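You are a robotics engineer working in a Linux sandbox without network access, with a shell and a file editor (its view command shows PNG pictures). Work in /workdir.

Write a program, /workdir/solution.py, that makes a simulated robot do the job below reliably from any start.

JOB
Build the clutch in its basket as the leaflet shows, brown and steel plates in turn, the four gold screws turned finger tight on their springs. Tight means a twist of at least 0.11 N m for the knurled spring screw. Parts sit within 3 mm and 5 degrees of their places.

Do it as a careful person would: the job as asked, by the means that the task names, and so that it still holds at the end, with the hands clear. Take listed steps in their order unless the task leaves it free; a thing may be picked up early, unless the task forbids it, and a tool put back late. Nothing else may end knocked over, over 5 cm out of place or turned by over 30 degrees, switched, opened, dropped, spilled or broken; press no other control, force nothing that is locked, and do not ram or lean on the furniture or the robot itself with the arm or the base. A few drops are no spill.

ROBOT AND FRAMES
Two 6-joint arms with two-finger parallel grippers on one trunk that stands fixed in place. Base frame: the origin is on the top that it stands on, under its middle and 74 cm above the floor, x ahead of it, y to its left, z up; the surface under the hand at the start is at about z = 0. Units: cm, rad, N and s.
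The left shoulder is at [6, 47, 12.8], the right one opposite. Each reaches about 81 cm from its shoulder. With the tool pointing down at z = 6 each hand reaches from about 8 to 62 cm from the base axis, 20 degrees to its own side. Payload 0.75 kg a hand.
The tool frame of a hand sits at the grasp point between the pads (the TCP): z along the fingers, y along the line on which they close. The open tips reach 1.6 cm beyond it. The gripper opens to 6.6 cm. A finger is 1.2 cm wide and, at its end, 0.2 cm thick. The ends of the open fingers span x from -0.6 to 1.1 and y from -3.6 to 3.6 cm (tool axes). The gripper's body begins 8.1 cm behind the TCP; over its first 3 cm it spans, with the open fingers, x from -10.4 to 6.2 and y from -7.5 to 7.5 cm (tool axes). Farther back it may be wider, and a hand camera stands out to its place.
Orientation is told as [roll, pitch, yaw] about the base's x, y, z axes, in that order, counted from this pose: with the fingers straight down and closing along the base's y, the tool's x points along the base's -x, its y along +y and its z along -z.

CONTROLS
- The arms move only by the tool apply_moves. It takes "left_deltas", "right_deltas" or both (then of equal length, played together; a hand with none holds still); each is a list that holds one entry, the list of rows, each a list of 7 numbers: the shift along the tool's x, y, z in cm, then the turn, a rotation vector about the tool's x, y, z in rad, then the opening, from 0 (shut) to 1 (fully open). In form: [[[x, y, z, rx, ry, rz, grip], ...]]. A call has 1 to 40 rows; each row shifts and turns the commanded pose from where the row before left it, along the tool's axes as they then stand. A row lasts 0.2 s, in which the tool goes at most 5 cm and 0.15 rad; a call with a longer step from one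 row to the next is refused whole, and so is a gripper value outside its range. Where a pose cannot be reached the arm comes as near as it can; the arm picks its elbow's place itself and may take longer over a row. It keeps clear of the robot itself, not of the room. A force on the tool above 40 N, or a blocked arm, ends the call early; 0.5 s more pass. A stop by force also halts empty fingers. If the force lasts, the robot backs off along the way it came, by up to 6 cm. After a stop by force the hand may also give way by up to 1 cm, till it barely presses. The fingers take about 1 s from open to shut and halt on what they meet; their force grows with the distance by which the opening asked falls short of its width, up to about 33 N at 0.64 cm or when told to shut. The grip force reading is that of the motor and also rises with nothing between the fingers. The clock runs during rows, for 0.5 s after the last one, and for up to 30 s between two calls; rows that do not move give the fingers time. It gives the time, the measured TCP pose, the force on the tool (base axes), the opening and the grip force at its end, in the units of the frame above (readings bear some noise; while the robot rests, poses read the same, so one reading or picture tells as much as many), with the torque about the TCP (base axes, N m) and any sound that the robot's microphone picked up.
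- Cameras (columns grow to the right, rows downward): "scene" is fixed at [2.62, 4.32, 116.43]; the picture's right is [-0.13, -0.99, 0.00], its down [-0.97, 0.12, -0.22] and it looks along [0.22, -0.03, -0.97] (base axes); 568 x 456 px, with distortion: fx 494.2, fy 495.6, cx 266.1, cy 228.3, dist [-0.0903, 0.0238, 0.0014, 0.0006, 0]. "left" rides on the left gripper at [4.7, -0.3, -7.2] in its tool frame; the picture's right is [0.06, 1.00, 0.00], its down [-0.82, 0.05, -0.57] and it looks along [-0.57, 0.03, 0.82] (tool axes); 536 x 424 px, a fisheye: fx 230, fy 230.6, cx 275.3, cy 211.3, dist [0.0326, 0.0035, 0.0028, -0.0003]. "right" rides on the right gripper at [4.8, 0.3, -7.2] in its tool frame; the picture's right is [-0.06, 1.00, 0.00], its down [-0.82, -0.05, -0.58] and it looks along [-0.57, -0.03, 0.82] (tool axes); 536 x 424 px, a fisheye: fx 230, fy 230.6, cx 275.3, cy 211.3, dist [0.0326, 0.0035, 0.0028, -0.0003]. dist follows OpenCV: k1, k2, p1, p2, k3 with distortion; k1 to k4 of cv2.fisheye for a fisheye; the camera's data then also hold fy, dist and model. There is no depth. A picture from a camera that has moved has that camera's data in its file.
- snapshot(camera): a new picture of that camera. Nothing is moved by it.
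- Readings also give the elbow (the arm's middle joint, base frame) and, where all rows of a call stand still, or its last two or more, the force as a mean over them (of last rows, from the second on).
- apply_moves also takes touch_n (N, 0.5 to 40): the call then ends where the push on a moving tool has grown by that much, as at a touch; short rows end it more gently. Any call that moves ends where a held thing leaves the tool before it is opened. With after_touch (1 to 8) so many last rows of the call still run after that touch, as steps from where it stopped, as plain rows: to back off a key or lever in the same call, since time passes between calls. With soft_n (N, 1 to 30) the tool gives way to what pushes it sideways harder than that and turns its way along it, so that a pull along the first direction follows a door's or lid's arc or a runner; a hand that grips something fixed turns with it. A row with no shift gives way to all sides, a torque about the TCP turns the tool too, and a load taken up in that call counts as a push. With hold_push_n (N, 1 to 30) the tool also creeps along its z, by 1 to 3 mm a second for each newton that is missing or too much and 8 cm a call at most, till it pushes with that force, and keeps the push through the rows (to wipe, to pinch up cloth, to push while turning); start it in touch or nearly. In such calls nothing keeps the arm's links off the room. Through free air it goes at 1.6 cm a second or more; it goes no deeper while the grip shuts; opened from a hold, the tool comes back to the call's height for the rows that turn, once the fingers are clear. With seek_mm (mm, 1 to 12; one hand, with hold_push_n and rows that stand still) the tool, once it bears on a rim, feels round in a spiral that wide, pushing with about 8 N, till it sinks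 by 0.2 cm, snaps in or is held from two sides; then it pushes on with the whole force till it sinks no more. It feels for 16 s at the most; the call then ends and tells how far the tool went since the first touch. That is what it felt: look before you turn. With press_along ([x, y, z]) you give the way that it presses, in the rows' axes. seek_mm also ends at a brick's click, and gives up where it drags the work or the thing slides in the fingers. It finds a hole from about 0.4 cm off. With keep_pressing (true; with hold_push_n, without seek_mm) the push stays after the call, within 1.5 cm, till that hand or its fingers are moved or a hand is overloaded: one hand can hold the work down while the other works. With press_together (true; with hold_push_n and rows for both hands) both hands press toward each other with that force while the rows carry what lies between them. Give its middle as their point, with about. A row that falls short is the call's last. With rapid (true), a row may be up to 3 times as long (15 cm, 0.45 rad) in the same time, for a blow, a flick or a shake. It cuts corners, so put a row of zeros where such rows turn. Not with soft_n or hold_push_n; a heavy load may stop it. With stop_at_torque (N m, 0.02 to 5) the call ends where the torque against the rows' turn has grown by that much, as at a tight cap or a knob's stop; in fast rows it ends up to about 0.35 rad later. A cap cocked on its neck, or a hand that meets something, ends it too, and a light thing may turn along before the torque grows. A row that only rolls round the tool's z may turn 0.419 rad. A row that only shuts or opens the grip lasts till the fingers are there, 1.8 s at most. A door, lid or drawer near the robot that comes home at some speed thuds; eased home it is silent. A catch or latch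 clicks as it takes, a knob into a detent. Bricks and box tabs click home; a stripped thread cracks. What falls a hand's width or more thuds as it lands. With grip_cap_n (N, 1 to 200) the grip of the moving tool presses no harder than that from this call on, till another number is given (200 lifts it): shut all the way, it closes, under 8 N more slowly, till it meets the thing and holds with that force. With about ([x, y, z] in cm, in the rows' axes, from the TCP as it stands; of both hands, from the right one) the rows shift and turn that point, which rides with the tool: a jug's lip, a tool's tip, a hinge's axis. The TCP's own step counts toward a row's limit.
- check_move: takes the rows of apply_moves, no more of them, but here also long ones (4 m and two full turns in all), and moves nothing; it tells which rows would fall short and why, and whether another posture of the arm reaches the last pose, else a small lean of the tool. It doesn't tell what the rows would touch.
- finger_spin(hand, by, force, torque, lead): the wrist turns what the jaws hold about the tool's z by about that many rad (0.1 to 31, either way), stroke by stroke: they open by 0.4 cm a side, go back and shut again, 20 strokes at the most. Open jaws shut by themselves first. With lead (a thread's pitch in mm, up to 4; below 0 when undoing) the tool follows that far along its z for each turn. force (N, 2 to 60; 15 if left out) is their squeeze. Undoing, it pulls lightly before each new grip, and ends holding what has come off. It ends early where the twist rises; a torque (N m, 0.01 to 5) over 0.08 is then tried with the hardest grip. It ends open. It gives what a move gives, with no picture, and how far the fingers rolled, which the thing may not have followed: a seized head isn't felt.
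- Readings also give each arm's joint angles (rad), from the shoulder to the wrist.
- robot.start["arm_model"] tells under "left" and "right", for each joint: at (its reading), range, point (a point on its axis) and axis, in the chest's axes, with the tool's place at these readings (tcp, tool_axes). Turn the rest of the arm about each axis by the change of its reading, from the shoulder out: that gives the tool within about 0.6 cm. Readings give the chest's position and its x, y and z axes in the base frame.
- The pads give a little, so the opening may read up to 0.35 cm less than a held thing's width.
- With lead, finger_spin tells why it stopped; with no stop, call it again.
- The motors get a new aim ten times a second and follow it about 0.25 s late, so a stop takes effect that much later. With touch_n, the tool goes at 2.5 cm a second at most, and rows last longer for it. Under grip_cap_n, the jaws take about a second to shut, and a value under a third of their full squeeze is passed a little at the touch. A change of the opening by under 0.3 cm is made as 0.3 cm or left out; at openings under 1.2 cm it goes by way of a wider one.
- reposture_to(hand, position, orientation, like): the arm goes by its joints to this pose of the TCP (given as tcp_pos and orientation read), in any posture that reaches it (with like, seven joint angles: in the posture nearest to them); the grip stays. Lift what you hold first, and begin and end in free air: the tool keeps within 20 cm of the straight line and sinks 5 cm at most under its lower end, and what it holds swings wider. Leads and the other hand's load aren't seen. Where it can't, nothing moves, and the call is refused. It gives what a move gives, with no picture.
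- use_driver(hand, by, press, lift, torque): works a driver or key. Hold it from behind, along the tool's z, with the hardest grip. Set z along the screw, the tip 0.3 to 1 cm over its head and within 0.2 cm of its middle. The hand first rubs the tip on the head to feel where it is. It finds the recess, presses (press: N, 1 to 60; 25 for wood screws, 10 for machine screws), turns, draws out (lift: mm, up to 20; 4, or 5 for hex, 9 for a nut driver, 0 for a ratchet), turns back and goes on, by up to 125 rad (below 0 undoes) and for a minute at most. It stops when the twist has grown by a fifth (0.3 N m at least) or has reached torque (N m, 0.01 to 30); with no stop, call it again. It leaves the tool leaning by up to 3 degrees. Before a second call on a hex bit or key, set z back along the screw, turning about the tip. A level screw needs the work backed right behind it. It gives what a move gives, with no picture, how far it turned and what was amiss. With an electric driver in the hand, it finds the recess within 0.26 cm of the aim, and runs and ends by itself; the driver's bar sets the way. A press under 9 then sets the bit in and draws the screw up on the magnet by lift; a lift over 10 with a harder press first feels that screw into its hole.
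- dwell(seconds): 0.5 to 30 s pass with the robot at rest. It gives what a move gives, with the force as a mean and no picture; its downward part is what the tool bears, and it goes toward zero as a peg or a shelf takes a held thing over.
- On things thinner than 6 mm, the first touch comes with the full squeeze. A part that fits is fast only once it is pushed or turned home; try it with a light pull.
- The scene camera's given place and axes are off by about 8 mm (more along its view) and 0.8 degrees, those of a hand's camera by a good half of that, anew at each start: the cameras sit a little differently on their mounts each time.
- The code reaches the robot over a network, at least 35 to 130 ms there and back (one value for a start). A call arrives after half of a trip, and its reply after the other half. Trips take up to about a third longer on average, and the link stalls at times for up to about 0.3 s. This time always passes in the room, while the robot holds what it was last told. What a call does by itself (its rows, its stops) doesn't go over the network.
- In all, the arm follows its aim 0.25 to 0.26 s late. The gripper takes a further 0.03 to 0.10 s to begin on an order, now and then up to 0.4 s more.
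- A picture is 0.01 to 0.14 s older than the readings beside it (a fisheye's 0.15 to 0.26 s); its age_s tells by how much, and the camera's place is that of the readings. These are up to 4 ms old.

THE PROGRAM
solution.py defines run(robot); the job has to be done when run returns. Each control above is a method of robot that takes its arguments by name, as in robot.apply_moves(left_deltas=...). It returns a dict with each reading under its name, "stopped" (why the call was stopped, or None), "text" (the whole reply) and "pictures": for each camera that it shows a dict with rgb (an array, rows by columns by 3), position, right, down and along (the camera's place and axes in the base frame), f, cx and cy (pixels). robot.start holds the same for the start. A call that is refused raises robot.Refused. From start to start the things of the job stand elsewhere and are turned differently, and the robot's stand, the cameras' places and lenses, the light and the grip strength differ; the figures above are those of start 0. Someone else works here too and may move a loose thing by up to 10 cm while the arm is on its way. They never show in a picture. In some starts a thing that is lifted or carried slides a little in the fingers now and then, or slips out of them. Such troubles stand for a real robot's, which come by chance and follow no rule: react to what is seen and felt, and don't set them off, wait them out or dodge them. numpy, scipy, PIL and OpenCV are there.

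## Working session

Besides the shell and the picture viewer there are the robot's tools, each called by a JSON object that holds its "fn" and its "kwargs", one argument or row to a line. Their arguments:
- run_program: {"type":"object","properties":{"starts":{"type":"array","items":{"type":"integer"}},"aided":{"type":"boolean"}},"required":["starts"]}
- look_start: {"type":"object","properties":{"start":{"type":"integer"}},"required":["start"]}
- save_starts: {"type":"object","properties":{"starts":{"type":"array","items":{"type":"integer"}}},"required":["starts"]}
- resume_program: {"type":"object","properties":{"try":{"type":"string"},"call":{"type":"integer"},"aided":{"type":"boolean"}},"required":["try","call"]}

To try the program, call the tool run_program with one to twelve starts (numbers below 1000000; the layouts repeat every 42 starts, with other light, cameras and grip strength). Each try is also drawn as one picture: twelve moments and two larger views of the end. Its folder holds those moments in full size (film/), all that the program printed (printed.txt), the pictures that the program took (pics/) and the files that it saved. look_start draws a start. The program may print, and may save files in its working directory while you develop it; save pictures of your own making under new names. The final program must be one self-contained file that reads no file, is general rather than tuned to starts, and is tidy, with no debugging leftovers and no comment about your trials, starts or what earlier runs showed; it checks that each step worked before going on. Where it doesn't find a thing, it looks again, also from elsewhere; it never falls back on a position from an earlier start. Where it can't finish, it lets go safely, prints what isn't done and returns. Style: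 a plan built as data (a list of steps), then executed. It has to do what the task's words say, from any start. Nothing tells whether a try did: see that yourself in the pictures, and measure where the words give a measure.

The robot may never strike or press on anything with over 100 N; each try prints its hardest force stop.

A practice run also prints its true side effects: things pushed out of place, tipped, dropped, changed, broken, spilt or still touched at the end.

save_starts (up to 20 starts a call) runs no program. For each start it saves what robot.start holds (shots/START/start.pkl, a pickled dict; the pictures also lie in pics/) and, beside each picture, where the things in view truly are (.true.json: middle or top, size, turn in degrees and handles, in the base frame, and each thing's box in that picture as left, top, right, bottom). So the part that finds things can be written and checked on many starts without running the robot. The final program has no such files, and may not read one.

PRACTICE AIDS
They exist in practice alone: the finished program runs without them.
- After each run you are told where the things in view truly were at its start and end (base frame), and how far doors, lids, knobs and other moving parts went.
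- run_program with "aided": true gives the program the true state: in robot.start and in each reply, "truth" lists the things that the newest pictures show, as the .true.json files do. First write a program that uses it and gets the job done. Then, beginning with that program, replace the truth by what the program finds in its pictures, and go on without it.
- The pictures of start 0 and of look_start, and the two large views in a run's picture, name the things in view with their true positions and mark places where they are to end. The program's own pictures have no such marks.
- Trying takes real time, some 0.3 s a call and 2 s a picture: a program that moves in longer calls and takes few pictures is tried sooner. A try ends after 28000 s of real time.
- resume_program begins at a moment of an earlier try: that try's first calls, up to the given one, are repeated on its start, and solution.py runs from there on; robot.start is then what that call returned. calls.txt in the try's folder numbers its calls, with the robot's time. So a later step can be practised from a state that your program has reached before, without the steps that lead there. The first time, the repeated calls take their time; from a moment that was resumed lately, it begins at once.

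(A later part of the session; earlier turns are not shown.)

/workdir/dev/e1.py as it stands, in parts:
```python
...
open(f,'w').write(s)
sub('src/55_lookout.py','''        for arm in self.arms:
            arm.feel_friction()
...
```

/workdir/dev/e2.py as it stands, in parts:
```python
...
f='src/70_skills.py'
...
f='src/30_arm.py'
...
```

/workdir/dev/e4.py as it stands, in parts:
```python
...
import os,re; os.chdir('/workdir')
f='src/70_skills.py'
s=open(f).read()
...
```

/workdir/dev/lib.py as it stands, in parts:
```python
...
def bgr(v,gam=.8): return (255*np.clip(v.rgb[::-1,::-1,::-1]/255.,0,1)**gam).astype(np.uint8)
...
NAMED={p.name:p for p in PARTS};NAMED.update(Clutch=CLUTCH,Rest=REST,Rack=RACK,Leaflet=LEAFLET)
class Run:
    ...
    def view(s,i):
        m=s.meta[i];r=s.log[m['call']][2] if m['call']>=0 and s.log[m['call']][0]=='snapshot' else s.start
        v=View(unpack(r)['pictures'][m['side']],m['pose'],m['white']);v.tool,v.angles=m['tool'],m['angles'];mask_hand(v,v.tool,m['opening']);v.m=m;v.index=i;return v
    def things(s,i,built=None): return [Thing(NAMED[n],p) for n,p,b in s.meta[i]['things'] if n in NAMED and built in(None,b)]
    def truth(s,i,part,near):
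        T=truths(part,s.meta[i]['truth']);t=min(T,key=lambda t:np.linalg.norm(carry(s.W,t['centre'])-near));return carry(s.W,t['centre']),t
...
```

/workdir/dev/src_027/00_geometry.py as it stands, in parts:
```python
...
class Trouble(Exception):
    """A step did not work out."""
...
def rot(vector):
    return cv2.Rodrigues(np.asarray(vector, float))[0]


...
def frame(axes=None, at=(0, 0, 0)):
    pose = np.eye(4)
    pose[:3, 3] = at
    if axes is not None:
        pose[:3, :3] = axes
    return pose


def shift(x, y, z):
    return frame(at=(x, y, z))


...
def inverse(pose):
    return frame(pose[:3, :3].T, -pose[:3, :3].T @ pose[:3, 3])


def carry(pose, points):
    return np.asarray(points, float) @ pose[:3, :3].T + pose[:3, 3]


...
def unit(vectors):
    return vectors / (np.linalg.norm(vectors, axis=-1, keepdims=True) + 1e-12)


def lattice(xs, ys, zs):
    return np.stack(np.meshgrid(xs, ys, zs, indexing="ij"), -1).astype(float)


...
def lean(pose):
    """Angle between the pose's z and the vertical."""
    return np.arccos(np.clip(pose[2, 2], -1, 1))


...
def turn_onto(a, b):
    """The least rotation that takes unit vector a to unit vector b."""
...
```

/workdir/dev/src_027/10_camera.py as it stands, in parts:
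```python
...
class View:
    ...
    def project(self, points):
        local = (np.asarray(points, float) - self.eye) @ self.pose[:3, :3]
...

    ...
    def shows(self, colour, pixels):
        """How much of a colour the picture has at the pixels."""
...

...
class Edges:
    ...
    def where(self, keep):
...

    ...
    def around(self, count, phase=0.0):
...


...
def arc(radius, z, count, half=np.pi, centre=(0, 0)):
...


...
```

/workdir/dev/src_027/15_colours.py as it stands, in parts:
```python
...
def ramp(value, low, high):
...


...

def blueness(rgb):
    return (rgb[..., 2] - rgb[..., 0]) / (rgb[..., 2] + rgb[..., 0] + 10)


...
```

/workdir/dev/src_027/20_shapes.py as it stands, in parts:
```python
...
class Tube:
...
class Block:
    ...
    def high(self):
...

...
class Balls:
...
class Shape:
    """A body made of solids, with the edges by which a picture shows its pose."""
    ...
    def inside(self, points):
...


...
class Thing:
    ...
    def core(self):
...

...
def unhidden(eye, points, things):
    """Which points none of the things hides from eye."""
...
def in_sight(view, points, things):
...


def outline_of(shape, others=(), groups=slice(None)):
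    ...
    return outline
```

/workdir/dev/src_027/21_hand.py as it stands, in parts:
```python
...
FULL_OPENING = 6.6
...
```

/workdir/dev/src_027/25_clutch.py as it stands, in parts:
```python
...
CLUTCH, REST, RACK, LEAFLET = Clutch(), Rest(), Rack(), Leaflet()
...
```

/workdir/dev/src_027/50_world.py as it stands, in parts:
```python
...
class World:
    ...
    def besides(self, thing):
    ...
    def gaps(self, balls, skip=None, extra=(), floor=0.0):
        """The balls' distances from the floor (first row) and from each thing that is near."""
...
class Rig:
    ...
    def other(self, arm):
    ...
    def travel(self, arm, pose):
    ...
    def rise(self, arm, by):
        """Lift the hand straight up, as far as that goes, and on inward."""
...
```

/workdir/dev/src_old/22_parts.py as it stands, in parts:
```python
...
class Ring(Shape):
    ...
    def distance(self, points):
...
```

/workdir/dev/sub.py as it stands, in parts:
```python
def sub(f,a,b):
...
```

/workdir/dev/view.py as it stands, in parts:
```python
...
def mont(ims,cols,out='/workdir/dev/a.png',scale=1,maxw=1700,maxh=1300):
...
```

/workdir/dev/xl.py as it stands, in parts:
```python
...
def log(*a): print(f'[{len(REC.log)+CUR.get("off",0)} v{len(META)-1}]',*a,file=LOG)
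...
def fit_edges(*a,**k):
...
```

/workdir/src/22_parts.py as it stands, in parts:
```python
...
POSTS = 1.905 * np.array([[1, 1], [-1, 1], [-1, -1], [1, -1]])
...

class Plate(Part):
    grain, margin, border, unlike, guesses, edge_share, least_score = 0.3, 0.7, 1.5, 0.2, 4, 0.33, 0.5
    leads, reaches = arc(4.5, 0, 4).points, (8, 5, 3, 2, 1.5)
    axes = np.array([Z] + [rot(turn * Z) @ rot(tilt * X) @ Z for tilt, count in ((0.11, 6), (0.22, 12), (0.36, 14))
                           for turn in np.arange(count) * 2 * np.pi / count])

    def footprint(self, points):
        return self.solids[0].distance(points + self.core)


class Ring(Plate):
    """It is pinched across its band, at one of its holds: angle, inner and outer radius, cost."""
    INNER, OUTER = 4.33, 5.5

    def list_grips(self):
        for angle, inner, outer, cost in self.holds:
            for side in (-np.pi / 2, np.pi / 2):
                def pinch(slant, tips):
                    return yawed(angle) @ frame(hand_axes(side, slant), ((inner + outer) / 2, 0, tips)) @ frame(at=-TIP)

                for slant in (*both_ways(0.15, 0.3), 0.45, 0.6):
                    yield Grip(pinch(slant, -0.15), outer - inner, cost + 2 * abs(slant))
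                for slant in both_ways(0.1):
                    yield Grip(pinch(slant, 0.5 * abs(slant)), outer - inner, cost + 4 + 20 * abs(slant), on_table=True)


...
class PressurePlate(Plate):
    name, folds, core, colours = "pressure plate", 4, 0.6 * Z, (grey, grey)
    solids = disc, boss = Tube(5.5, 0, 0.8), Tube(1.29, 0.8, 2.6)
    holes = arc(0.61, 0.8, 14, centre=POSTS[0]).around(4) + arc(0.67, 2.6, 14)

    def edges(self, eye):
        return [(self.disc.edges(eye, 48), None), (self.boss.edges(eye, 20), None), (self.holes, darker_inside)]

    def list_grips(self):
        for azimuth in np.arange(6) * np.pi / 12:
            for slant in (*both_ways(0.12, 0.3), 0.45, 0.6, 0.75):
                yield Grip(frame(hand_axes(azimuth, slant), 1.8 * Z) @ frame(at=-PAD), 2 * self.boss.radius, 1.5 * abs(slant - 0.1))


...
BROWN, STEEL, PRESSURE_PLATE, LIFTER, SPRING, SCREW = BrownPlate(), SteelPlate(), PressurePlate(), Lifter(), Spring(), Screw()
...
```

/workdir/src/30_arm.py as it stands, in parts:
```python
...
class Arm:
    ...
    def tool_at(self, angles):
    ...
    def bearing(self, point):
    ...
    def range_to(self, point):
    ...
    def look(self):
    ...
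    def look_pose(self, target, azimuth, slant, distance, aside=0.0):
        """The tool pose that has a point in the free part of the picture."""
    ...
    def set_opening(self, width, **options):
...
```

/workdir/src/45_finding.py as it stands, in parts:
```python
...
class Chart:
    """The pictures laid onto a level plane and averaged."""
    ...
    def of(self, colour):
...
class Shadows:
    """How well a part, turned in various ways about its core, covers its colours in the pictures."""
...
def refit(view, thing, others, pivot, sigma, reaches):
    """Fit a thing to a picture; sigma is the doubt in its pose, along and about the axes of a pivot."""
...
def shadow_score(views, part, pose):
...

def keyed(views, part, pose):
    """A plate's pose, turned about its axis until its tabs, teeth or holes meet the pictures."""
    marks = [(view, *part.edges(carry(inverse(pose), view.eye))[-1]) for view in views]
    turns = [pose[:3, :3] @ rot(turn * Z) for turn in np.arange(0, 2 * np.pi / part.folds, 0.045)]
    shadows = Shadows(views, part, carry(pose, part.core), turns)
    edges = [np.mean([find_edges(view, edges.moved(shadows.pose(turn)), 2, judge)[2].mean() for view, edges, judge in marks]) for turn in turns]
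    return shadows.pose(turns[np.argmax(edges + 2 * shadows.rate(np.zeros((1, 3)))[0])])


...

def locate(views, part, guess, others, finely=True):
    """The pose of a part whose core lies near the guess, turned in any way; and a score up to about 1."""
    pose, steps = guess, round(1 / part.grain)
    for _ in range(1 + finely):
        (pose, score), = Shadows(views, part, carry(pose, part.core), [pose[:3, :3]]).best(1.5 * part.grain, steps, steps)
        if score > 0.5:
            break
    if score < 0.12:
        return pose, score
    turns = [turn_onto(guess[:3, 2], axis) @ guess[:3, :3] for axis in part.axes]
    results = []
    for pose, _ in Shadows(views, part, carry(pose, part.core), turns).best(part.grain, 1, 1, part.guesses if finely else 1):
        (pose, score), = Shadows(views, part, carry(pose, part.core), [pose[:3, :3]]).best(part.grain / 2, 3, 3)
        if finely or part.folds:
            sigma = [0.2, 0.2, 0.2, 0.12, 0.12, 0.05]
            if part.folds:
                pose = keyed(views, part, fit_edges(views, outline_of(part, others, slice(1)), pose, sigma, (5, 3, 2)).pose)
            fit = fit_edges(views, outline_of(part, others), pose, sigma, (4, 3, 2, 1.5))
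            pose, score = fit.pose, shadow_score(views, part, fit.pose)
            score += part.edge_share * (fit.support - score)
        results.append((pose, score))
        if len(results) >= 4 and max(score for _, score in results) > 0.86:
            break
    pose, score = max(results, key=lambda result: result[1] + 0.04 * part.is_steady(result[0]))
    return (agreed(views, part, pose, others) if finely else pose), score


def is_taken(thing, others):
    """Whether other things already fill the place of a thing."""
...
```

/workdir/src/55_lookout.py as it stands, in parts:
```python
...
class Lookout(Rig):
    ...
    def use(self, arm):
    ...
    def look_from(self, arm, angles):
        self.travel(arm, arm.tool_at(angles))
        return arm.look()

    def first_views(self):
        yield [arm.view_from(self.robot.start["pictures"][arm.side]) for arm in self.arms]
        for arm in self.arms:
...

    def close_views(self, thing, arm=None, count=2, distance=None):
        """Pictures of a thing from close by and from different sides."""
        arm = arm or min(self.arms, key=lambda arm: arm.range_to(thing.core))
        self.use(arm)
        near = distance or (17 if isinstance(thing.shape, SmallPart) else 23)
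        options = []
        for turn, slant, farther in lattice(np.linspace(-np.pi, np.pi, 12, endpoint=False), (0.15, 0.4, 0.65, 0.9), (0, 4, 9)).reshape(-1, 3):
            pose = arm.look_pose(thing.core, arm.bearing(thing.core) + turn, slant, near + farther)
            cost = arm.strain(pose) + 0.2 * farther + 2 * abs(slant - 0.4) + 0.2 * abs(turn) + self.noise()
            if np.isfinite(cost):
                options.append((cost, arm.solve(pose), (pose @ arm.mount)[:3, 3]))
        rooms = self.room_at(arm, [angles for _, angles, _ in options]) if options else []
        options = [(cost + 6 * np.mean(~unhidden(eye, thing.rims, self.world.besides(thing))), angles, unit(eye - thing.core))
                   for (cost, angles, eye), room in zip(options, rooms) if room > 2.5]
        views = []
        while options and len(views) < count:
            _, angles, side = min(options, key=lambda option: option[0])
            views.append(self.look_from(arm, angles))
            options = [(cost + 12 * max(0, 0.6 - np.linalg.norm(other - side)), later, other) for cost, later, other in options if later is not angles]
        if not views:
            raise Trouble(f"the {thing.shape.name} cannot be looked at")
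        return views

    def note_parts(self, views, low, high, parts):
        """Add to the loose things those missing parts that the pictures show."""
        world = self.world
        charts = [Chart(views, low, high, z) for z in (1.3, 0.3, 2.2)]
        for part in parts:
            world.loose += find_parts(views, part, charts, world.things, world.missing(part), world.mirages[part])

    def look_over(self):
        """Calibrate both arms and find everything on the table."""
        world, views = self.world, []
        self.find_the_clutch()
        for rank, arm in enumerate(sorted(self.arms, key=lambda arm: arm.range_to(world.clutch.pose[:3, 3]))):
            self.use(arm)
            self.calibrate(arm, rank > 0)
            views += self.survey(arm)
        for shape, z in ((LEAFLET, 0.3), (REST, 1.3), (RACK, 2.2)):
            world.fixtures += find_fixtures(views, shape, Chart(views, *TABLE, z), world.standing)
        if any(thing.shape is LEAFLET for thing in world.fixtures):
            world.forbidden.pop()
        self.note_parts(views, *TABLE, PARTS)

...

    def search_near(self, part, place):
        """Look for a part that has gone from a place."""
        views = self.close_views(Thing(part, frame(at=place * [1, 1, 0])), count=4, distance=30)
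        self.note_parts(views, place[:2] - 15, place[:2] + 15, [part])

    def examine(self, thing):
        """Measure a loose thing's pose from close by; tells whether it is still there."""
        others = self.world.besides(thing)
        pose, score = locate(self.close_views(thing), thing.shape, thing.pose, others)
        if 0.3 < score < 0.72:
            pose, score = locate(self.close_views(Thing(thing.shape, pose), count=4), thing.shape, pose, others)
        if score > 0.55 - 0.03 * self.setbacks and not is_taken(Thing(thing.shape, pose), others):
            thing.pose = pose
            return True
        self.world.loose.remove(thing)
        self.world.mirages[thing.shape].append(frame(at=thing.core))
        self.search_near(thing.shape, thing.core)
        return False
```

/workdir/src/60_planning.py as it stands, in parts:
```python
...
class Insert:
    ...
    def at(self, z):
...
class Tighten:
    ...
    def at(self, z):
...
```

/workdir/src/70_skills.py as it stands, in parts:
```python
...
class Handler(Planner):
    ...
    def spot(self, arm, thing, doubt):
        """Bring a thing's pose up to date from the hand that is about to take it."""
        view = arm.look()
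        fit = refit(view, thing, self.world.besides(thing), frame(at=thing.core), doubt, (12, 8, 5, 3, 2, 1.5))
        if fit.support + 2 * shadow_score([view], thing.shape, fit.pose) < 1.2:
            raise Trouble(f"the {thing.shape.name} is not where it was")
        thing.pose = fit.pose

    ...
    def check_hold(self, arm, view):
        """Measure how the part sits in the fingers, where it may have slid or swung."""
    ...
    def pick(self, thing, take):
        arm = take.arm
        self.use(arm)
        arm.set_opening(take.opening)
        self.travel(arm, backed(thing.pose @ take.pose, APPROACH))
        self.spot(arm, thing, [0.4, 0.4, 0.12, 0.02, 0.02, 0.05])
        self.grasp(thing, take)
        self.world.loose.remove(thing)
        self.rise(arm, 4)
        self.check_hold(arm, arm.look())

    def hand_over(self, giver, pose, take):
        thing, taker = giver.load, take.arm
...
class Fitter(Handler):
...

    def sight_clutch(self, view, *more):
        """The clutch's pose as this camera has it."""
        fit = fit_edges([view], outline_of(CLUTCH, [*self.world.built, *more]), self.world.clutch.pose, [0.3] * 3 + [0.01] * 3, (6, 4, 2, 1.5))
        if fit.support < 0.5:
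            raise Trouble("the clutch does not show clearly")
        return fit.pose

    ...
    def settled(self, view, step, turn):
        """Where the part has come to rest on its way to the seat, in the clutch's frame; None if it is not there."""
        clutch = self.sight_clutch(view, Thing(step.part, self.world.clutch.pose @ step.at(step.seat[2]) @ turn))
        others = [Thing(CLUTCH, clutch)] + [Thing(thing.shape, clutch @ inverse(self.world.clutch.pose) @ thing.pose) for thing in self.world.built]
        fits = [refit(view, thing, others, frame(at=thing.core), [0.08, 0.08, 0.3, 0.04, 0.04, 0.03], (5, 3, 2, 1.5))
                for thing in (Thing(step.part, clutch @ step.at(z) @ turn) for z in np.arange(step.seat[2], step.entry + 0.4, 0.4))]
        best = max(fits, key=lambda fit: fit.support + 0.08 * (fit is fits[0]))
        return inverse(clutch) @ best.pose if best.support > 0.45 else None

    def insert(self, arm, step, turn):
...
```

View /workdir/dev/a.png

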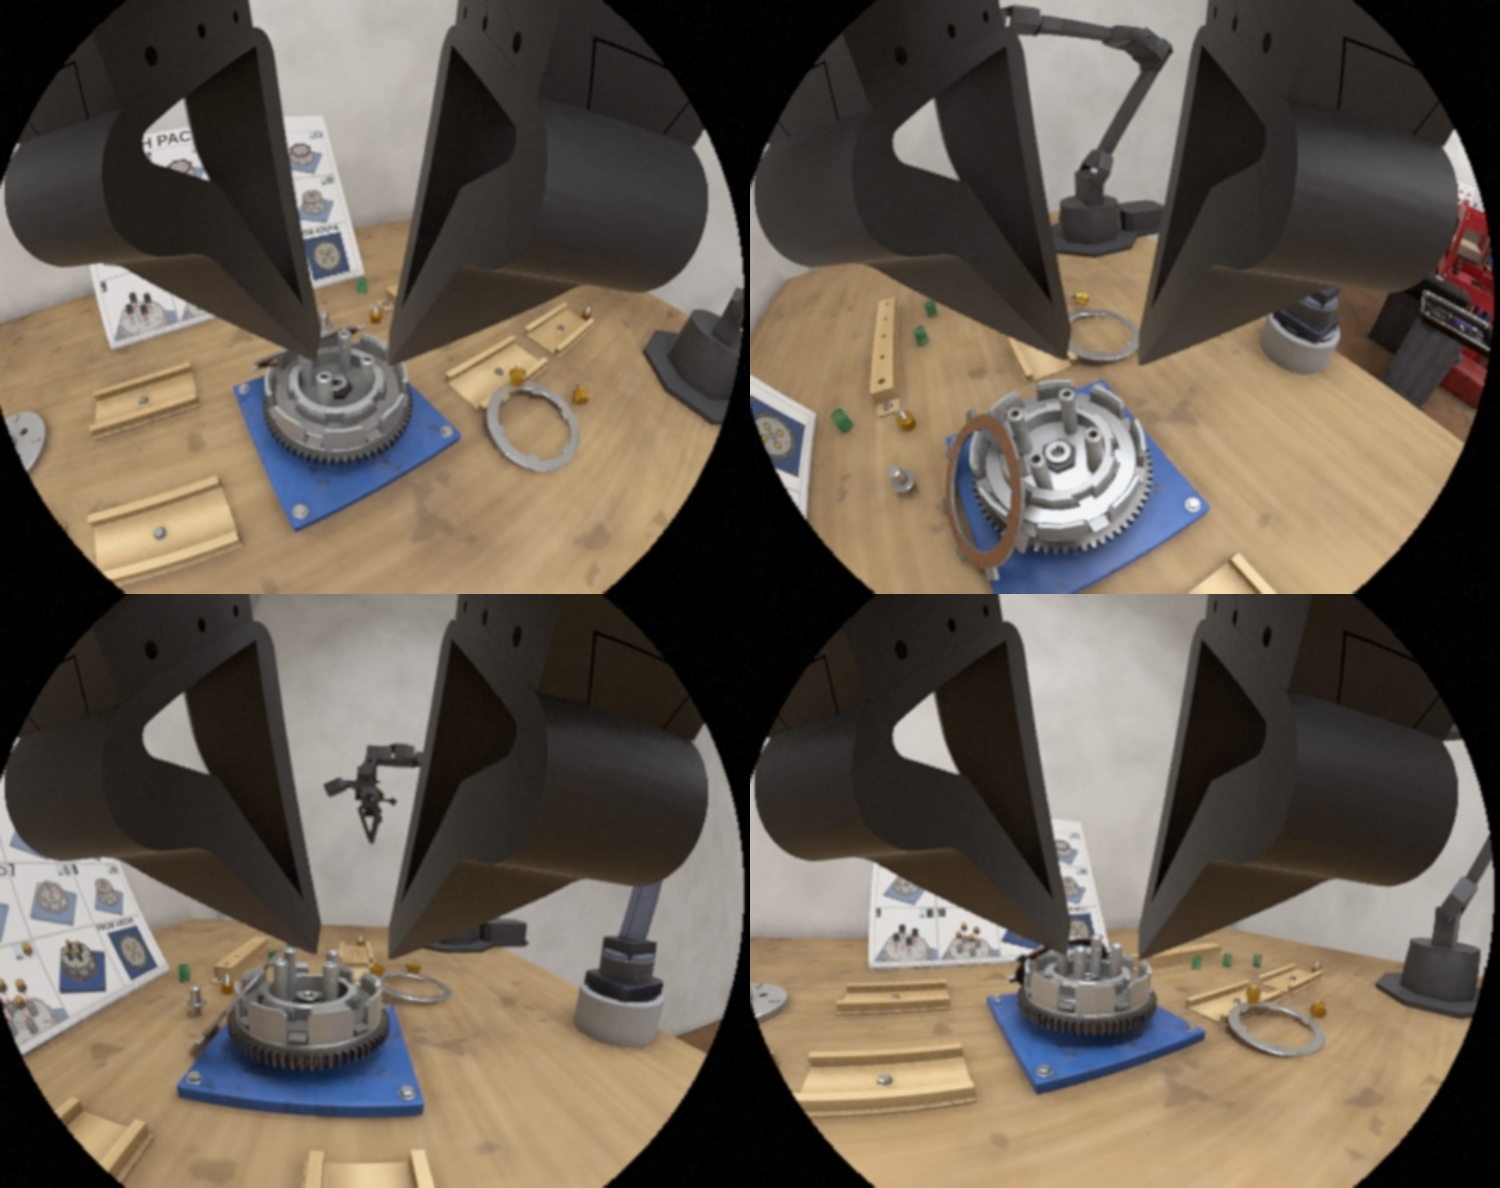

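```bash
cd /workdir; cp -r src dev/src_030; cat dev/rec.py dev/sub.py dev/t17.py dev/t16.py; cat > dev/e.py <<'E'
from sub import sub
sub('src/15_colours.py','''def blueness(rgb):''','''def sharp(rgb):
    """Not a colour: how near an edge is."""
    shade = np.log(np.maximum(rgb, 0) + 25)
    slope = np.sqrt(sum(cv2.Sobel(shade, cv2.CV_32F, *way, scale=1 / 8) ** 2 for way in ((1, 0), (0, 1))).mean(2))
    return cv2.GaussianBlur(ramp(slope, 0.012, 0.05), (0, 0), 0.7)


def blueness(rgb):''')
E
cd dev; python e.py; cat > t.py <<'E'
from lib import *
R=Run('030_start11')
ims=[]
for i in (74,65,68):
    v=R.view(i);ims+=[bgr(v),cv2.cvtColor((255*sharp(v.rgb)[::-1,::-1]).astype(np.uint8),cv2.COLOR_GRAY2BGR)]
mont([i[170:,60:460] for i in ims],2,scale=1.7)
E
python t.py
```

```text
# ---- dev recorder
import pickle as _pk, time as _time
class Recorder:
    def __init__(s,robot):
        s._r=robot; s.start=robot.start; s.Refused=robot.Refused; s.log=[]; s.truth=robot.start.get('truth'); s.t=0
    @staticmethod
    def pack(r):
        r=dict(r)
        if r.get('pictures'):
            r['pictures']={k:{**p,'rgb':cv2.imencode('.png',p['rgb'])[1]} for k,p in r['pictures'].items()}
        return r
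    def __getattr__(s,name):
        def call(**kw):
            try: r=getattr(s._r,name)(**kw)
            except s.Refused as e:
                s.log.append((name,kw,str(e))); raise
            s.log.append((name,kw,s.pack(r))); s.t=r.get('t',s.t)
            if r.get('truth'): s.truth=r['truth']
            return r
        return call
    def save(s): _pk.dump((s.pack(s.start),s.log),open('rec.pkl','wb'))
_run=run
def run(robot):
    global REC
    np.set_printoptions(precision=2,suppress=True,linewidth=170)
    REC=r=Recorder(robot)
    try: _run(r)
    finally: r.save(); print('calls',len(r.log),'pics',sum(l[0]=='snapshot' for l in r.log),'cpu',round(_time.process_time()))
def sub(f,a,b):
    f='/workdir/'+f;s=open(f).read();assert s.count(a)==1,(f,s.count(a),a);open(f,'w').write(s.replace(a,b))
from t16 import *
kinds=sys.argv[1].split(',')
for pat in sys.argv[2:]:
  for d in sorted(glob.glob('/workdir/runs/'+pat+'*')):
    try: R=Run(d.split('/')[-1])
    except Exception as e: continue
    out=[]
    for i,m in enumerate(R.meta):
        if 'located' in m and m['located'][0].split()[0] in kinds:
            V,part,guess,others=case(R,i);t0=time.time();pose,sc=locate(V,part,guess,others);c,t=R.truth(i,part,carry(pose,part.core))
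            e=np.linalg.norm(carry(pose,HEIGHT[part]/2*Z)-c)*10;tl=np.degrees(lean(pose));dt=abs(tl-t['tilt'])
            if part is SPRING: dt=min(dt,abs(180-tl-t['tilt']))
            out.append(f"{'!!' if (e>3.5 or dt>8) and sc>.5 else ''}{part.name[:3]}{i}:{sc:.2f} e{e:.0f} {t['tilt']}/{tl:.0f} {time.time()-t0:.0f}s")
    print(d.split('/')[-1],' | '.join(out),flush=True)
from lib import *
def case(R,i):
    name,res=R.meta[i]['located'];part=NAMED[name];T=R.things(i);L=R.things(i,False)
    me=min((t for t in T if t.shape is part),key=lambda t:np.linalg.norm(t.core-carry(res,part.core)))
    return [R.view(i-1),R.view(i)],part,me.pose,[t for t in T if t is not me]
if __name__=='__main__':
  R=Run('027_start6');ims=[]
  for i in (180,223):
    V,part,guess,others=case(R,i);step=1.5*part.grain
    print('guess',carry(guess,SCREW.core),guess[:3,2],R.truth(i,SCREW,carry(guess,SCREW.core))[0])
    (pose,score),=Shadows(V,part,carry(guess,part.core),[guess[:3,:3]]).best(step,round(1.5/step),round(1.5/step));print(carry(pose,part.core),score)
    turns=[turn_onto(guess[:3,2],axis)@guess[:3,:3] for axis in part.axes];res=[]
    for pose,s0 in Shadows(V,part,carry(pose,part.core),turns).best(part.grain,1,1,12):
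        (pose,score),=Shadows(V,part,carry(pose,part.core),[pose[:3,:3]]).best(part.grain/2,3,3)
        fit=fit_edges(V,outline_of(part,others),pose,[.2,.2,.2,.12,.12,.05],(4,3,2,1.5));sh=shadow_score(V,part,fit.pose)
        print('%.2f %.2f'%(s0,score),pose[:3,2].round(2),'->',carry(fit.pose,part.core).round(2),fit.pose[:3,2].round(2),'sh %.2f sup %.2f tot %.2f'%(sh,fit.support,(2*sh+fit.support)/3));res.append((2*sh+fit.support,fit.pose))
    best=max(res,key=lambda r:r[0])[1]
    for v in V:
        ims.append(crop(v,carry(best,SCREW.core),[pts(v,SCREW,best)],36,4))
        w=copy.copy(v) if 0 else v;rgb=v.rgb;g=np.stack(np.meshgrid(np.arange(rgb.shape[1]),np.arange(rgb.shape[0])),-1).astype(np.float32)
        v.rgb=255*np.stack([v.shows(gold,g),v.shows(grey,g),0*v.shows(grey,g)],-1);ims.append(crop(v,carry(best,SCREW.core),[],36,4));v.rgb=rgb
  mont(ims,4)
```

View /workdir/dev/a.png

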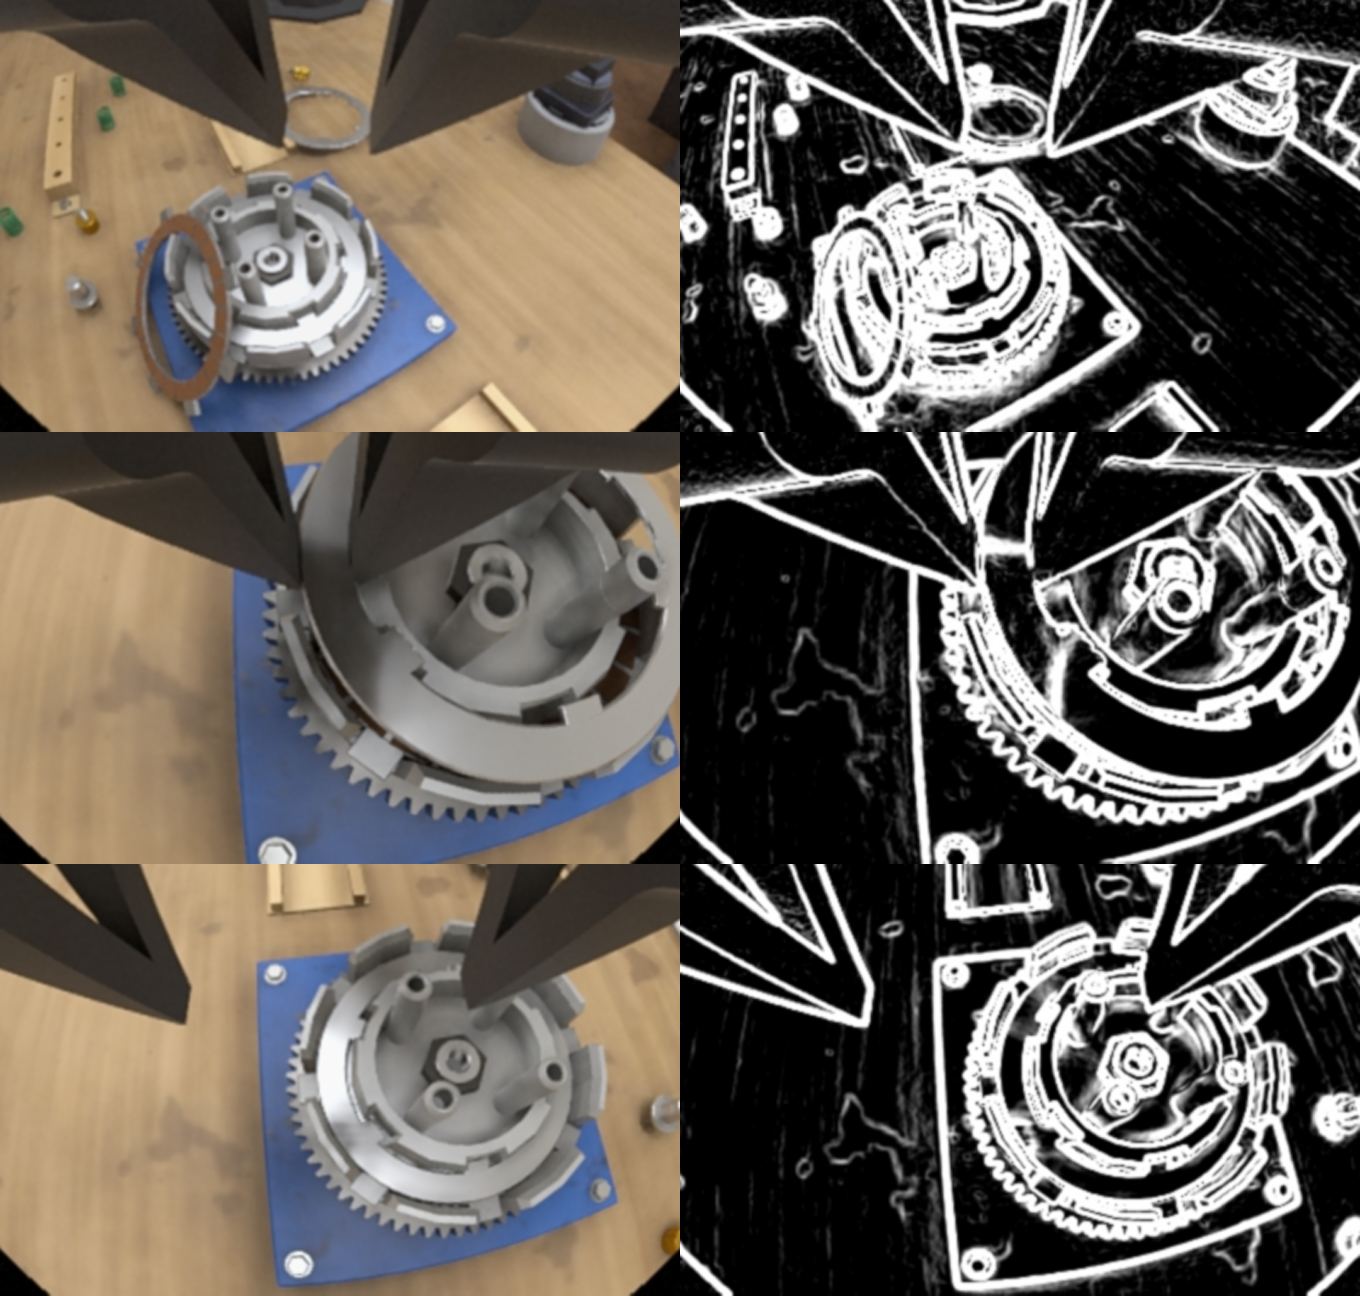

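```bash
cd /workdir; cat > dev/e.py <<'E'
from sub import sub
sub('src/15_colours.py','ramp(slope, 0.012, 0.05), (0, 0), 0.7)','ramp(slope, 0.012, 0.08), (0, 0), 0.7)')
sub('src/22_parts.py','''    """It is pinched across its band, at one of its holds: angle, inner and outer radius, cost."""
    INNER, OUTER = 4.33, 5.5
''','''    """It is pinched across its band, at one of its holds: angle, inner and outer radius, cost."""
    INNER, OUTER = 4.33, 5.5
    circles = (3.7, 0, -0.5), (INNER, 0.5, 0), (4.92, -1, 1), (OUTER, 0.5, 0), (6.1, 0, -0.5)
''')
sub('src/22_parts.py','''class Plate(Part):
''','''class Plate(Part):
    """Its circles are those on its face: the radius, and how much an edge and its colour count there."""
''')
sub('src/22_parts.py','''    holes = arc(0.61, 0.8, 14, centre=POSTS[0]).around(4) + arc(0.67, 2.6, 14)
''','''    circles = (4.0, -0.5, 0.5), (4.92, -0.5, 0.5), (5.5, 1, 0), (6.3, 0, -1)
    holes = arc(0.61, 0.8, 14, centre=POSTS[0]).around(4) + arc(0.67, 2.6, 14)
''')
E
cd dev; python e.py; cat > ../src/46_fallen.py <<'E'
# ---------------------------------------------------------------- finding a plate that has fallen onto other things

LEVELS = np.arange(0, 12, 0.1)


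def relief(things, floor):
    """How high the things stand over points of the table."""
    heights = np.zeros(floor.shape[:-1], np.float32)
    for thing in things:
        near = np.linalg.norm((floor - thing.pose[:3, 3])[..., :2], axis=-1) < thing.shape.size
        columns = carry(inverse(thing.pose), floor[near][:, None] + LEVELS[:, None] * Z)
        heights[near] = np.maximum(heights[near], (thing.shape.inside(columns) * LEVELS).max(1))
    return heights


def resting_states(part, low, high, things):
    """The ways in which a plate can lie on the things: its place (x, y, z) and its lean (about x and y)."""
    cell, reach = 0.35, 19
    floor = lattice(np.arange(low[0], high[0], cell), np.arange(low[1], high[1], cell), [0])[:, :, 0]
    middles = floor[reach:-reach, reach:-reach]
    windows = np.lib.stride_tricks.sliding_window_view(relief(things, floor), middles.shape[:2])
    underside = lattice(*2 * [np.arange(-6.3, 6.4, 0.45)], [0]).reshape(-1, 3)
    underside = underside[part.distance(underside) < 0.08]
    leans = lattice(*2 * [0.08 * np.arange(-17, 18)], [0])[:, :, 0]
    heights = np.empty(leans.shape[:2] + middles.shape[:2], np.float32)
    for index in np.ndindex(leans.shape[:2]):
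        offsets = (underside @ rot(leans[index]).T).astype(np.float32)
        rows, columns = np.rint(offsets[:, :2] / cell).astype(int).T + reach
        heights[index] = (windows[rows, columns] - offsets[:, 2, None, None]).max(0)
    steady = (heights < ndimage.minimum_filter(heights, (3, 3, 1, 1)) + 0.05) & (np.linalg.norm(leans, axis=2) < 1.3)[..., None, None]
    a, b, i, j = np.nonzero(steady)
    return np.c_[middles[i, j, :2], heights[a, b, i, j], leans[a, b, :2]]


class Evidence:
    """For each cell of a space, how much the pictures agree on an edge and on a plate's colour there."""

    def __init__(self, views, part, low, high, others):
        self.origin, layers = np.r_[low, 0], []
        for z in np.arange(0, LEVELS[-1], Chart.CELL):
            chart = Chart(views, low, high, z)
            taken = sum(other.distance(chart.points) < 0.4 for other in others if isinstance(other.shape, Plate) and abs(other.core[2] - z) < 3)
            layers.append(np.stack([chart.of(sharp), chart.of(part.colours[0])], -1) * np.equal(taken, 0)[..., None])
        self.cells = np.stack(layers, 2).astype(np.float32)
        self.marks = np.vstack([arc(radius, part.solids[0].high, 24).points for radius, *_ in part.circles])
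        self.weights = np.repeat(np.array(part.circles)[:, 1:] * [1, 0.5], 24, 0) / 24

    def rate(self, states):
        scores = []
        for batch in np.array_split(states, 1 + len(states) // 4000):
            points = self.marks @ Rotation.from_rotvec(np.c_[batch[:, 3:], np.zeros(len(batch))]).as_matrix().transpose(0, 2, 1) + batch[:, None, :3]
            cells = np.clip(np.rint((points - self.origin) / Chart.CELL).astype(int), 0, np.subtract(self.cells.shape[:3], 1))
            scores.append((self.cells[cells[..., 0], cells[..., 1], cells[..., 2]] * self.weights).sum((1, 2)))
        return np.concatenate(scores)

    def climb(self, states):
        """Shake the states, keeping what gets better; gives the best of them, the best first."""
        dice, scores = np.random.default_rng(0), self.rate(states)
        for count, spread in ((4000, 0.25), (1200, 0.15), (400, 0.08)):
            best = np.argsort(-scores)[:count]
            states, scores = states[best], scores[best]
            for _ in range(25):
                trials = states + spread * dice.normal(size=states.shape) * [1, 1, 1, 0.2, 0.2]
                rated = self.rate(trials)
                states, scores = np.where((rated > scores)[:, None], trials, states), np.maximum(rated, scores)
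        return states[np.argsort(-scores)]


def find_fallen(views, part, low, high, others):
    """The likeliest pose of a plate that lies anyhow on the other things, and its score."""
    tried, results = [], []
    for state in Evidence(views, part, low, high, others).climb(resting_states(part, low, high, others)):
        if len(tried) < 8 and all(np.linalg.norm((state - earlier) * [1, 1, 1, 5, 5]) > 1 for earlier in tried):
            tried.append(state)
            results.append(polished(views, part, frame(rot([*state[3:], 0]), state[:3]), others))
    return max((result for result in results if not is_taken(Thing(part, result[0]), others)), key=lambda result: result[1], default=(None, 0))
E
cat > e.py <<'E'
from sub import sub
sub('src/45_finding.py','''def locate(views''','''def polished(views, part, pose, others):
    """A part's pose fitted to the pictures' edges from close to it; and a score up to about 1."""
    sigma = [0.2, 0.2, 0.2, 0.12, 0.12, 0.05]
    if part.folds:
        pose = keyed(views, part, fit_edges(views, outline_of(part, others, slice(1)), pose, sigma, (5, 3, 2)).pose)
    fit = fit_edges(views, outline_of(part, others), pose, sigma, (4, 3, 2, 1.5))
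    score = shadow_score(views, part, fit.pose)
    return fit.pose, score + part.edge_share * (fit.support - score)


def locate(views''')
sub('src/45_finding.py','''            sigma = [0.2, 0.2, 0.2, 0.12, 0.12, 0.05]
            if part.folds:
                pose = keyed(views, part, fit_edges(views, outline_of(part, others, slice(1)), pose, sigma, (5, 3, 2)).pose)
            fit = fit_edges(views, outline_of(part, others), pose, sigma, (4, 3, 2, 1.5))
            pose, score = fit.pose, shadow_score(views, part, fit.pose)
            score += part.edge_share * (fit.support - score)
''','''            pose, score = polished(views, part, pose, others)
''')
E
python e.py; cat > t.py <<'E'
from lib import *
R=Run('030_start11')
V=[R.view(i) for i in (73,74,75,76)];others=R.things(76);c=R.clutch[:2,3]
t0=time.time();S=resting_states(BROWN,c-21,c+21,others);print(len(S),time.time()-t0)
E=Evidence(V,BROWN,c-21,c+21,others);print(time.time()-t0)
B=E.climb(S);print(time.time()-t0,B[::40],E.rate(B[::40]))
p,s=find_fallen(V,BROWN,c-21,c+21,others);print(time.time()-t0,s,carry(p,BROWN.core),np.degrees(lean(p)),R.truth(76,BROWN,p[:3,3]))
E
python t.py
```

```text
223809 1.0621280670166016
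2.1773884296417236
5.84158992767334 [[39.195  0.826  4.619 -0.014  0.847]
 [40.44   3.801 10.058 -0.954 -0.634]
 [40.262  0.476  4.762 -0.234  0.581]
 [35.597  4.868 10.773  0.95   0.857]
 [33.04   1.766  8.801 -0.343 -0.455]
 [41.011  2.548  9.249 -0.728 -0.232]
 [32.544  3.347 10.175  0.908  0.416]
 [34.067 -0.33   9.606  0.806  0.137]
 [31.661  1.073 11.574 -0.935 -0.346]
 [31.721  0.944 12.326  1.15   0.451]] [0.772 0.37  0.32  0.291 0.273 0.259 0.252 0.243 0.237 0.228]
14.259615182876587 0.5291725336415718 [39.305  0.777  4.651] 48.597210144956534 (array([39.226,  0.78 ,  4.7  ]), {'name': 'brown friction plate', 'centre': [39.3, 0.0, 4.7], 'size': [12.6, 12.6, 0.3], 'yaw': -145.0, 'tilt': 48, 'foot_top_z': [-1.7, 11.1]})
```

```bash
cd /workdir/dev; cat > e.py <<'E'
from sub import sub
sub('src/45_finding.py','''def keyed(''','''def face_colour(views, part, pose, others):
    """How much of its colour the pictures show on a part's upper face."""
    solid = part.solids[0]
    face = carry(pose, arc(max(solid.radius - 0.58, (solid.radius + solid.bore) / 2), solid.high, 32).points)
    shown = [view.shows(part.colours[0], view.project(face[in_sight(view, face, others)]))
             for view in views if unit(view.eye - pose[:3, 3]) @ pose[:3, 2] > 0.3]
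    return sum(map(np.sum, shown)) / (sum(map(len, shown)) + 2)


def likeness(views, part, fit, others):
    """A score up to about 1. A plate need not stand out by its colour, for it may lie on bare metal."""
    score = (1 - part.edge_share) * shadow_score(views, part, fit.pose) + part.edge_share * fit.support
    return max(score, (fit.support - 0.1) * ramp(face_colour(views, part, fit.pose, others), 0.2, 0.7)) if part.folds else score


def keyed(''')
sub('src/45_finding.py','''    score = shadow_score(views, part, fit.pose)
    return fit.pose, score + part.edge_share * (fit.support - score)
''','''    return fit.pose, likeness(views, part, fit, others)
''')
sub('src/45_finding.py','''    pose, steps = guess, round(1 / part.grain)
    for _ in range(1 + finely):
        (pose, score), = Shadows(views, part, carry(pose, part.core), [pose[:3, :3]]).best(1.5 * part.grain, steps, steps)
        if score > 0.5:
            break
    if score < 0.12:
        return pose, score
    turns = [turn_onto(guess[:3, 2], axis) @ guess[:3, :3] for axis in part.axes]
    results = []
    for pose, _ in Shadows(views, part, carry(pose, part.core), turns).best(part.grain, 1, 1, part.guesses if finely else 1):
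''','''    pose, steps = guess, round(1 / part.grain)
    for _ in range(1 + finely):
        (pose, score), = Shadows(views, part, carry(pose, part.core), [pose[:3, :3]]).best(1.5 * part.grain, steps, steps)
        if score > 0.5:
            break
    results = [polished(views, part, guess, others) if finely and part.folds else (pose, 0.0)]
    turns = [turn_onto(guess[:3, 2], axis) @ guess[:3, :3] for axis in part.axes]
    guesses = Shadows(views, part, carry(pose, part.core), turns).best(part.grain, 1, 1, part.guesses if finely else 1) if score > 0.12 else []
    for pose, _ in guesses:
''')
sub('src/45_finding.py','''        if len(results) >= 4 and''','''        if len(results) > 4 and''')

sub('src/55_lookout.py','''        self.travel(arm, arm.tool_at(angles))
        return arm.look()
''','''        self.travel(arm, arm.tool_at(angles))
        if arm.grip < 1:
            arm.set_opening(FULL_OPENING)
        return arm.look()
''')
sub('src/55_lookout.py','''    def close_views(self, thing, arm=None, count=2, distance=None):
        """Pictures of a thing from close by and from different sides."""
        arm = arm or min(self.arms, key=lambda arm: arm.range_to(thing.core))
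        self.use(arm)
        near = distance or (17 if isinstance(thing.shape, SmallPart) else 23)
        options = []
        for turn, slant, farther in lattice(np.linspace(-np.pi, np.pi, 12, endpoint=False), (0.15, 0.4, 0.65, 0.9), (0, 4, 9)).reshape(-1, 3):
            pose = arm.look_pose(thing.core, arm.bearing(thing.core) + turn, slant, near + farther)
''','''    def by_range(self, point):
        return sorted(self.arms, key=lambda arm: arm.range_to(point))

    def close_views(self, thing, arm, count=2, distance=None):
        """Pictures of a thing from close by and from different sides."""
        self.use(arm)
        near = distance or (17 if isinstance(thing.shape, SmallPart) else 23)
        options = []
        for turn, slant, farther in lattice(np.linspace(-np.pi, np.pi, 12, endpoint=False), (0.15, 0.4, 0.65, 0.9), (0, 4, 9)).reshape(-1, 3):
            pose = arm.look_pose(thing.core, arm.bearing(thing.core) + turn, slant, near + farther)
''')
sub('src/55_lookout.py','''        options = [(cost + 6 * np.mean(~unhidden(eye, thing.rims, self.world.besides(thing))), angles, unit(eye - thing.core))
                   for (cost, angles, eye), room in zip(options, rooms) if room > 2.5]
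''','''        options = [(cost + 6 * self.veiled(thing, eye), angles, unit(eye - thing.core))
                   for (cost, angles, eye), room in zip(options, rooms) if room > 2.5]
''')
sub('src/55_lookout.py','''        if not views:
            raise Trouble(f"the {thing.shape.name} cannot be looked at")
        return views
''','''        return views

    def veiled(self, thing, eye):
        """How much of a thing is hidden from eye; a plate that is seen edge on counts as hidden."""
        edge_on = isinstance(thing.shape, Plate) * ramp(abs(unit(eye - thing.core) @ thing.pose[:3, 2]), 0.75, 0.3)
        return edge_on + np.mean(~unhidden(eye, thing.rims, self.world.besides(thing)))

    def views_round(self, thing, count, distance=None):
        """Close views from both arms, as far as they reach."""
        near, far = self.by_range(thing.core)
        views = self.close_views(thing, far, count // 2, distance) if far.range_to(thing.core) < 72 else []
        return views + self.close_views(thing, near, count - len(views), distance)
''')
sub('src/55_lookout.py','''        for rank, arm in enumerate(sorted(self.arms, key=lambda arm: arm.range_to(world.clutch.pose[:3, 3]))):''','''        for rank, arm in enumerate(self.by_range(world.clutch.pose[:3, 3])):''')
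sub('src/55_lookout.py','''        charts = [Chart(views, low, high, z) for z in (1.3, 0.3, 2.2)]
''','''        charts = [Chart(views, low, high, z) for z in (1.3, 0.3, 2.2, *heights)]
''')
sub('src/55_lookout.py','''def note_parts(self, views, low, high, parts):''','''def note_parts(self, views, low, high, parts, heights=()):''')
s=open('/workdir/src/55_lookout.py').read()
s=s[:s.index('    def search_near')]+'''    def search_near(self, part, place):
        """Look for a part that has gone from a place. By the clutch it may stand high, so the hands keep above that."""
        world, low, high = self.world, place[:2] - 19, place[:2] + 19
        world.forbidden.append(Thing(Shape(Tube(12, 0, 10.5)), world.clutch.pose))
        try:
            views = self.views_round(Thing(part, shift(*place[:2], 2)), 6, 25)
        finally:
            world.forbidden.pop()
        if views and isinstance(part, Plate):
            pose, score = find_fallen(views, part, low, high, world.things)
            if score > part.least_score:
                return world.loose.append(Thing(part, pose))
        if views:
            self.note_parts(views, low, high, [part], np.arange(3.3, 11, 1.1) if isinstance(part, SmallPart) else ())

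    def examine(self, thing):
        """Measure a loose thing's pose from close by; tells whether it is still there."""
        part, others = thing.shape, self.world.besides(thing)
        views = self.close_views(thing, self.by_range(thing.core)[0])
        if not views:
            raise Trouble(f"the {part.name} cannot be looked at")
        pose, score = locate(views, part, thing.pose, others)
        if 0.3 < score < 0.72:
            pose, score = locate(self.views_round(Thing(part, pose), 4) or views, part, pose, others)
        if score > 0.55 - 0.03 * self.setbacks and not is_taken(Thing(part, pose), others):
            thing.pose = pose
            return True
        self.world.loose.remove(thing)
        self.world.mirages[part].append(frame(at=thing.core))
        self.search_near(part, thing.core)
        return False
'''
open('/workdir/src/55_lookout.py','w').write(s)

sub('src/70_skills.py','''        view = arm.look()
        fit = refit(view, thing, self.world.besides(thing), frame(at=thing.core), doubt, (12, 8, 5, 3, 2, 1.5))
        if fit.support + 2 * shadow_score([view], thing.shape, fit.pose) < 1.2:
''','''        view, others = arm.look(), self.world.besides(thing)
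        fit = max((refit(view, thing, others, frame(at=thing.core), doubt, reaches) for reaches in ((12, 8, 5, 3, 2, 1.5), (4, 3, 2, 1.5))),
                  key=lambda fit: fit.support)
        if likeness([view], thing.shape, fit, others) < 0.4:
''')
sub('src/70_skills.py','''        self.rise(arm, 4)
        self.check_hold(arm, arm.look())

    def hand_over''','''        self.rise(arm, next((by for by in range(4, 12) if self.world.gaps(Balls.at(thing.rims + by * Z)).min() > 1.5), 4))
        self.check_hold(arm, arm.look())

    def hand_over''')
sub('src/70_skills.py','''    def sight_clutch(self, view, *more):
        """The clutch's pose as this camera has it."""
        fit = fit_edges([view], outline_of(CLUTCH, [*self.world.built, *more]), self.world.clutch.pose, [0.3] * 3 + [0.01] * 3, (6, 4, 2, 1.5))
        if fit.support < 0.5:
''','''    def sight_clutch(self, view, *more, least=0.5):
        """The clutch's pose as this camera has it."""
        fit = fit_edges([view], outline_of(CLUTCH, [*self.world.built, *more]), self.world.clutch.pose, [0.3] * 3 + [0.01] * 3, (6, 4, 2, 1.5))
        if fit.support < least:
''')
sub('src/70_skills.py','''step.at(step.seat[2]) @ turn))
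        others''','''step.at(step.seat[2]) @ turn), least=0)
        others''')
sub('src/70_skills.py','''        return inverse(clutch) @ best.pose if best.support > 0.45 else None
''','''        return inverse(clutch) @ best.pose if best.support > 0.45 and face_colour([view], step.part, best.pose, others) > 0.3 else None
''')
E
python e.py; cat > t.py <<'E'
from lib import *
# face colour at confirm views, all recent runs
for d in sorted(glob.glob('/workdir/runs/030*')+glob.glob('/workdir/runs/027*')):
    R=Run(d.split('/')[-1]);out={}
    for i,m in enumerate(R.meta):
        if m['load'] is None and 'clutch' in m and 'fits' in m:
            n,_,pose,sup=max(m['fits'],key=lambda f:f[3]+.08*(f is m['fits'][0]));part=NAMED[n];v=R.view(i);c=m['clutch']
            others=[Thing(CLUTCH,c)]+[Thing(t.shape,c@inverse(R.clutch)@t.pose) for t in R.things(i,True)]
            out.setdefault(n[:3],[]).append('%.2f'%face_colour([v],part,pose,others))
    print(d[-11:],{k:' '.join(x) for k,x in out.items()})
E
python t.py
```

```text
027_start10 {'bro': '0.67 0.79 0.88', 'ste': '0.93 0.93', 'lif': '0.94', 'pre': '0.94', 'spr': '0.92 0.94 0.93 0.92', 'scr': '0.94 0.94 0.94 0.94'}
027_start19 {'bro': '0.65 0.65 0.86', 'ste': '0.93 0.93', 'lif': '0.94', 'pre': '0.94', 'spr': '0.93 0.93 0.94 0.94', 'scr': '0.94 0.94 0.94 0.94'}
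027_start29 {'bro': '0.66 0.83 0.89', 'ste': '0.93 0.93', 'lif': '0.94', 'pre': '0.94', 'spr': '0.94 0.94 0.94 0.94', 'scr': '0.94 0.94 0.94 0.94'}
027_start30 {'bro': '0.73 0.83 0.87', 'ste': '0.92 0.93', 'lif': '0.94', 'pre': '0.94', 'spr': '0.94 0.94 0.93 0.94', 'scr': '0.94 0.94 0.94 0.94'}
027_start35 {'bro': '0.50 0.75 0.81', 'ste': '0.93 0.93', 'lif': '0.94', 'pre': '0.94', 'spr': '0.94 0.94 0.94 0.94', 'scr': '0.94 0.94 0.94 0.94'}
/027_start6 {'bro': '0.71 0.84 0.84', 'ste': '0.93 0.93', 'lif': '0.94', 'pre': '0.94', 'spr': '0.94 0.92 0.91 0.86', 'scr': '0.94 0.94 0.94 0.94'}
030_start11 {'bro': '0.68 0.51 0.38 0.44', 'ste': '0.93'}
030_start13 {'bro': '0.67 0.77 0.87', 'ste': '0.93 0.93', 'lif': '0.94', 'pre': '0.94', 'spr': '0.94 0.93 0.94 0.91', 'scr': '0.94 0.94 0.94 0.94 0.94 0.94 0.94'}
030_start16 {'bro': '0.49 0.78 0.87', 'ste': '0.91 0.93', 'lif': '0.94', 'pre': '0.94', 'spr': '0.93 0.94 0.94 0.94', 'scr': '0.94 0.94 0.94 0.94'}
030_start18 {'bro': '0.56 0.72 0.80', 'ste': '0.93 0.93', 'lif': '0.94', 'pre': '0.94', 'spr': '0.94 0.94 0.94 0.94', 'scr': '0.94 0.94 0.94 0.94'}
/030_start3 {'bro': '0.61 0.74 0.83', 'ste': '0.93 0.93', 'lif': '0.94', 'pre': '0.94', 'spr': '0.85 0.94 0.94 0.87', 'scr': '0.94 0.94 0.94 0.94'}
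/030_start8 {'bro': '0.60 0.76 0.89', 'ste': '0.93 0.93', 'lif': '0.94', 'pre': '0.94', 'spr': '0.94 0.94 0.94 0.94', 'scr': '0.94 0.94 0.94 0.94'}
```

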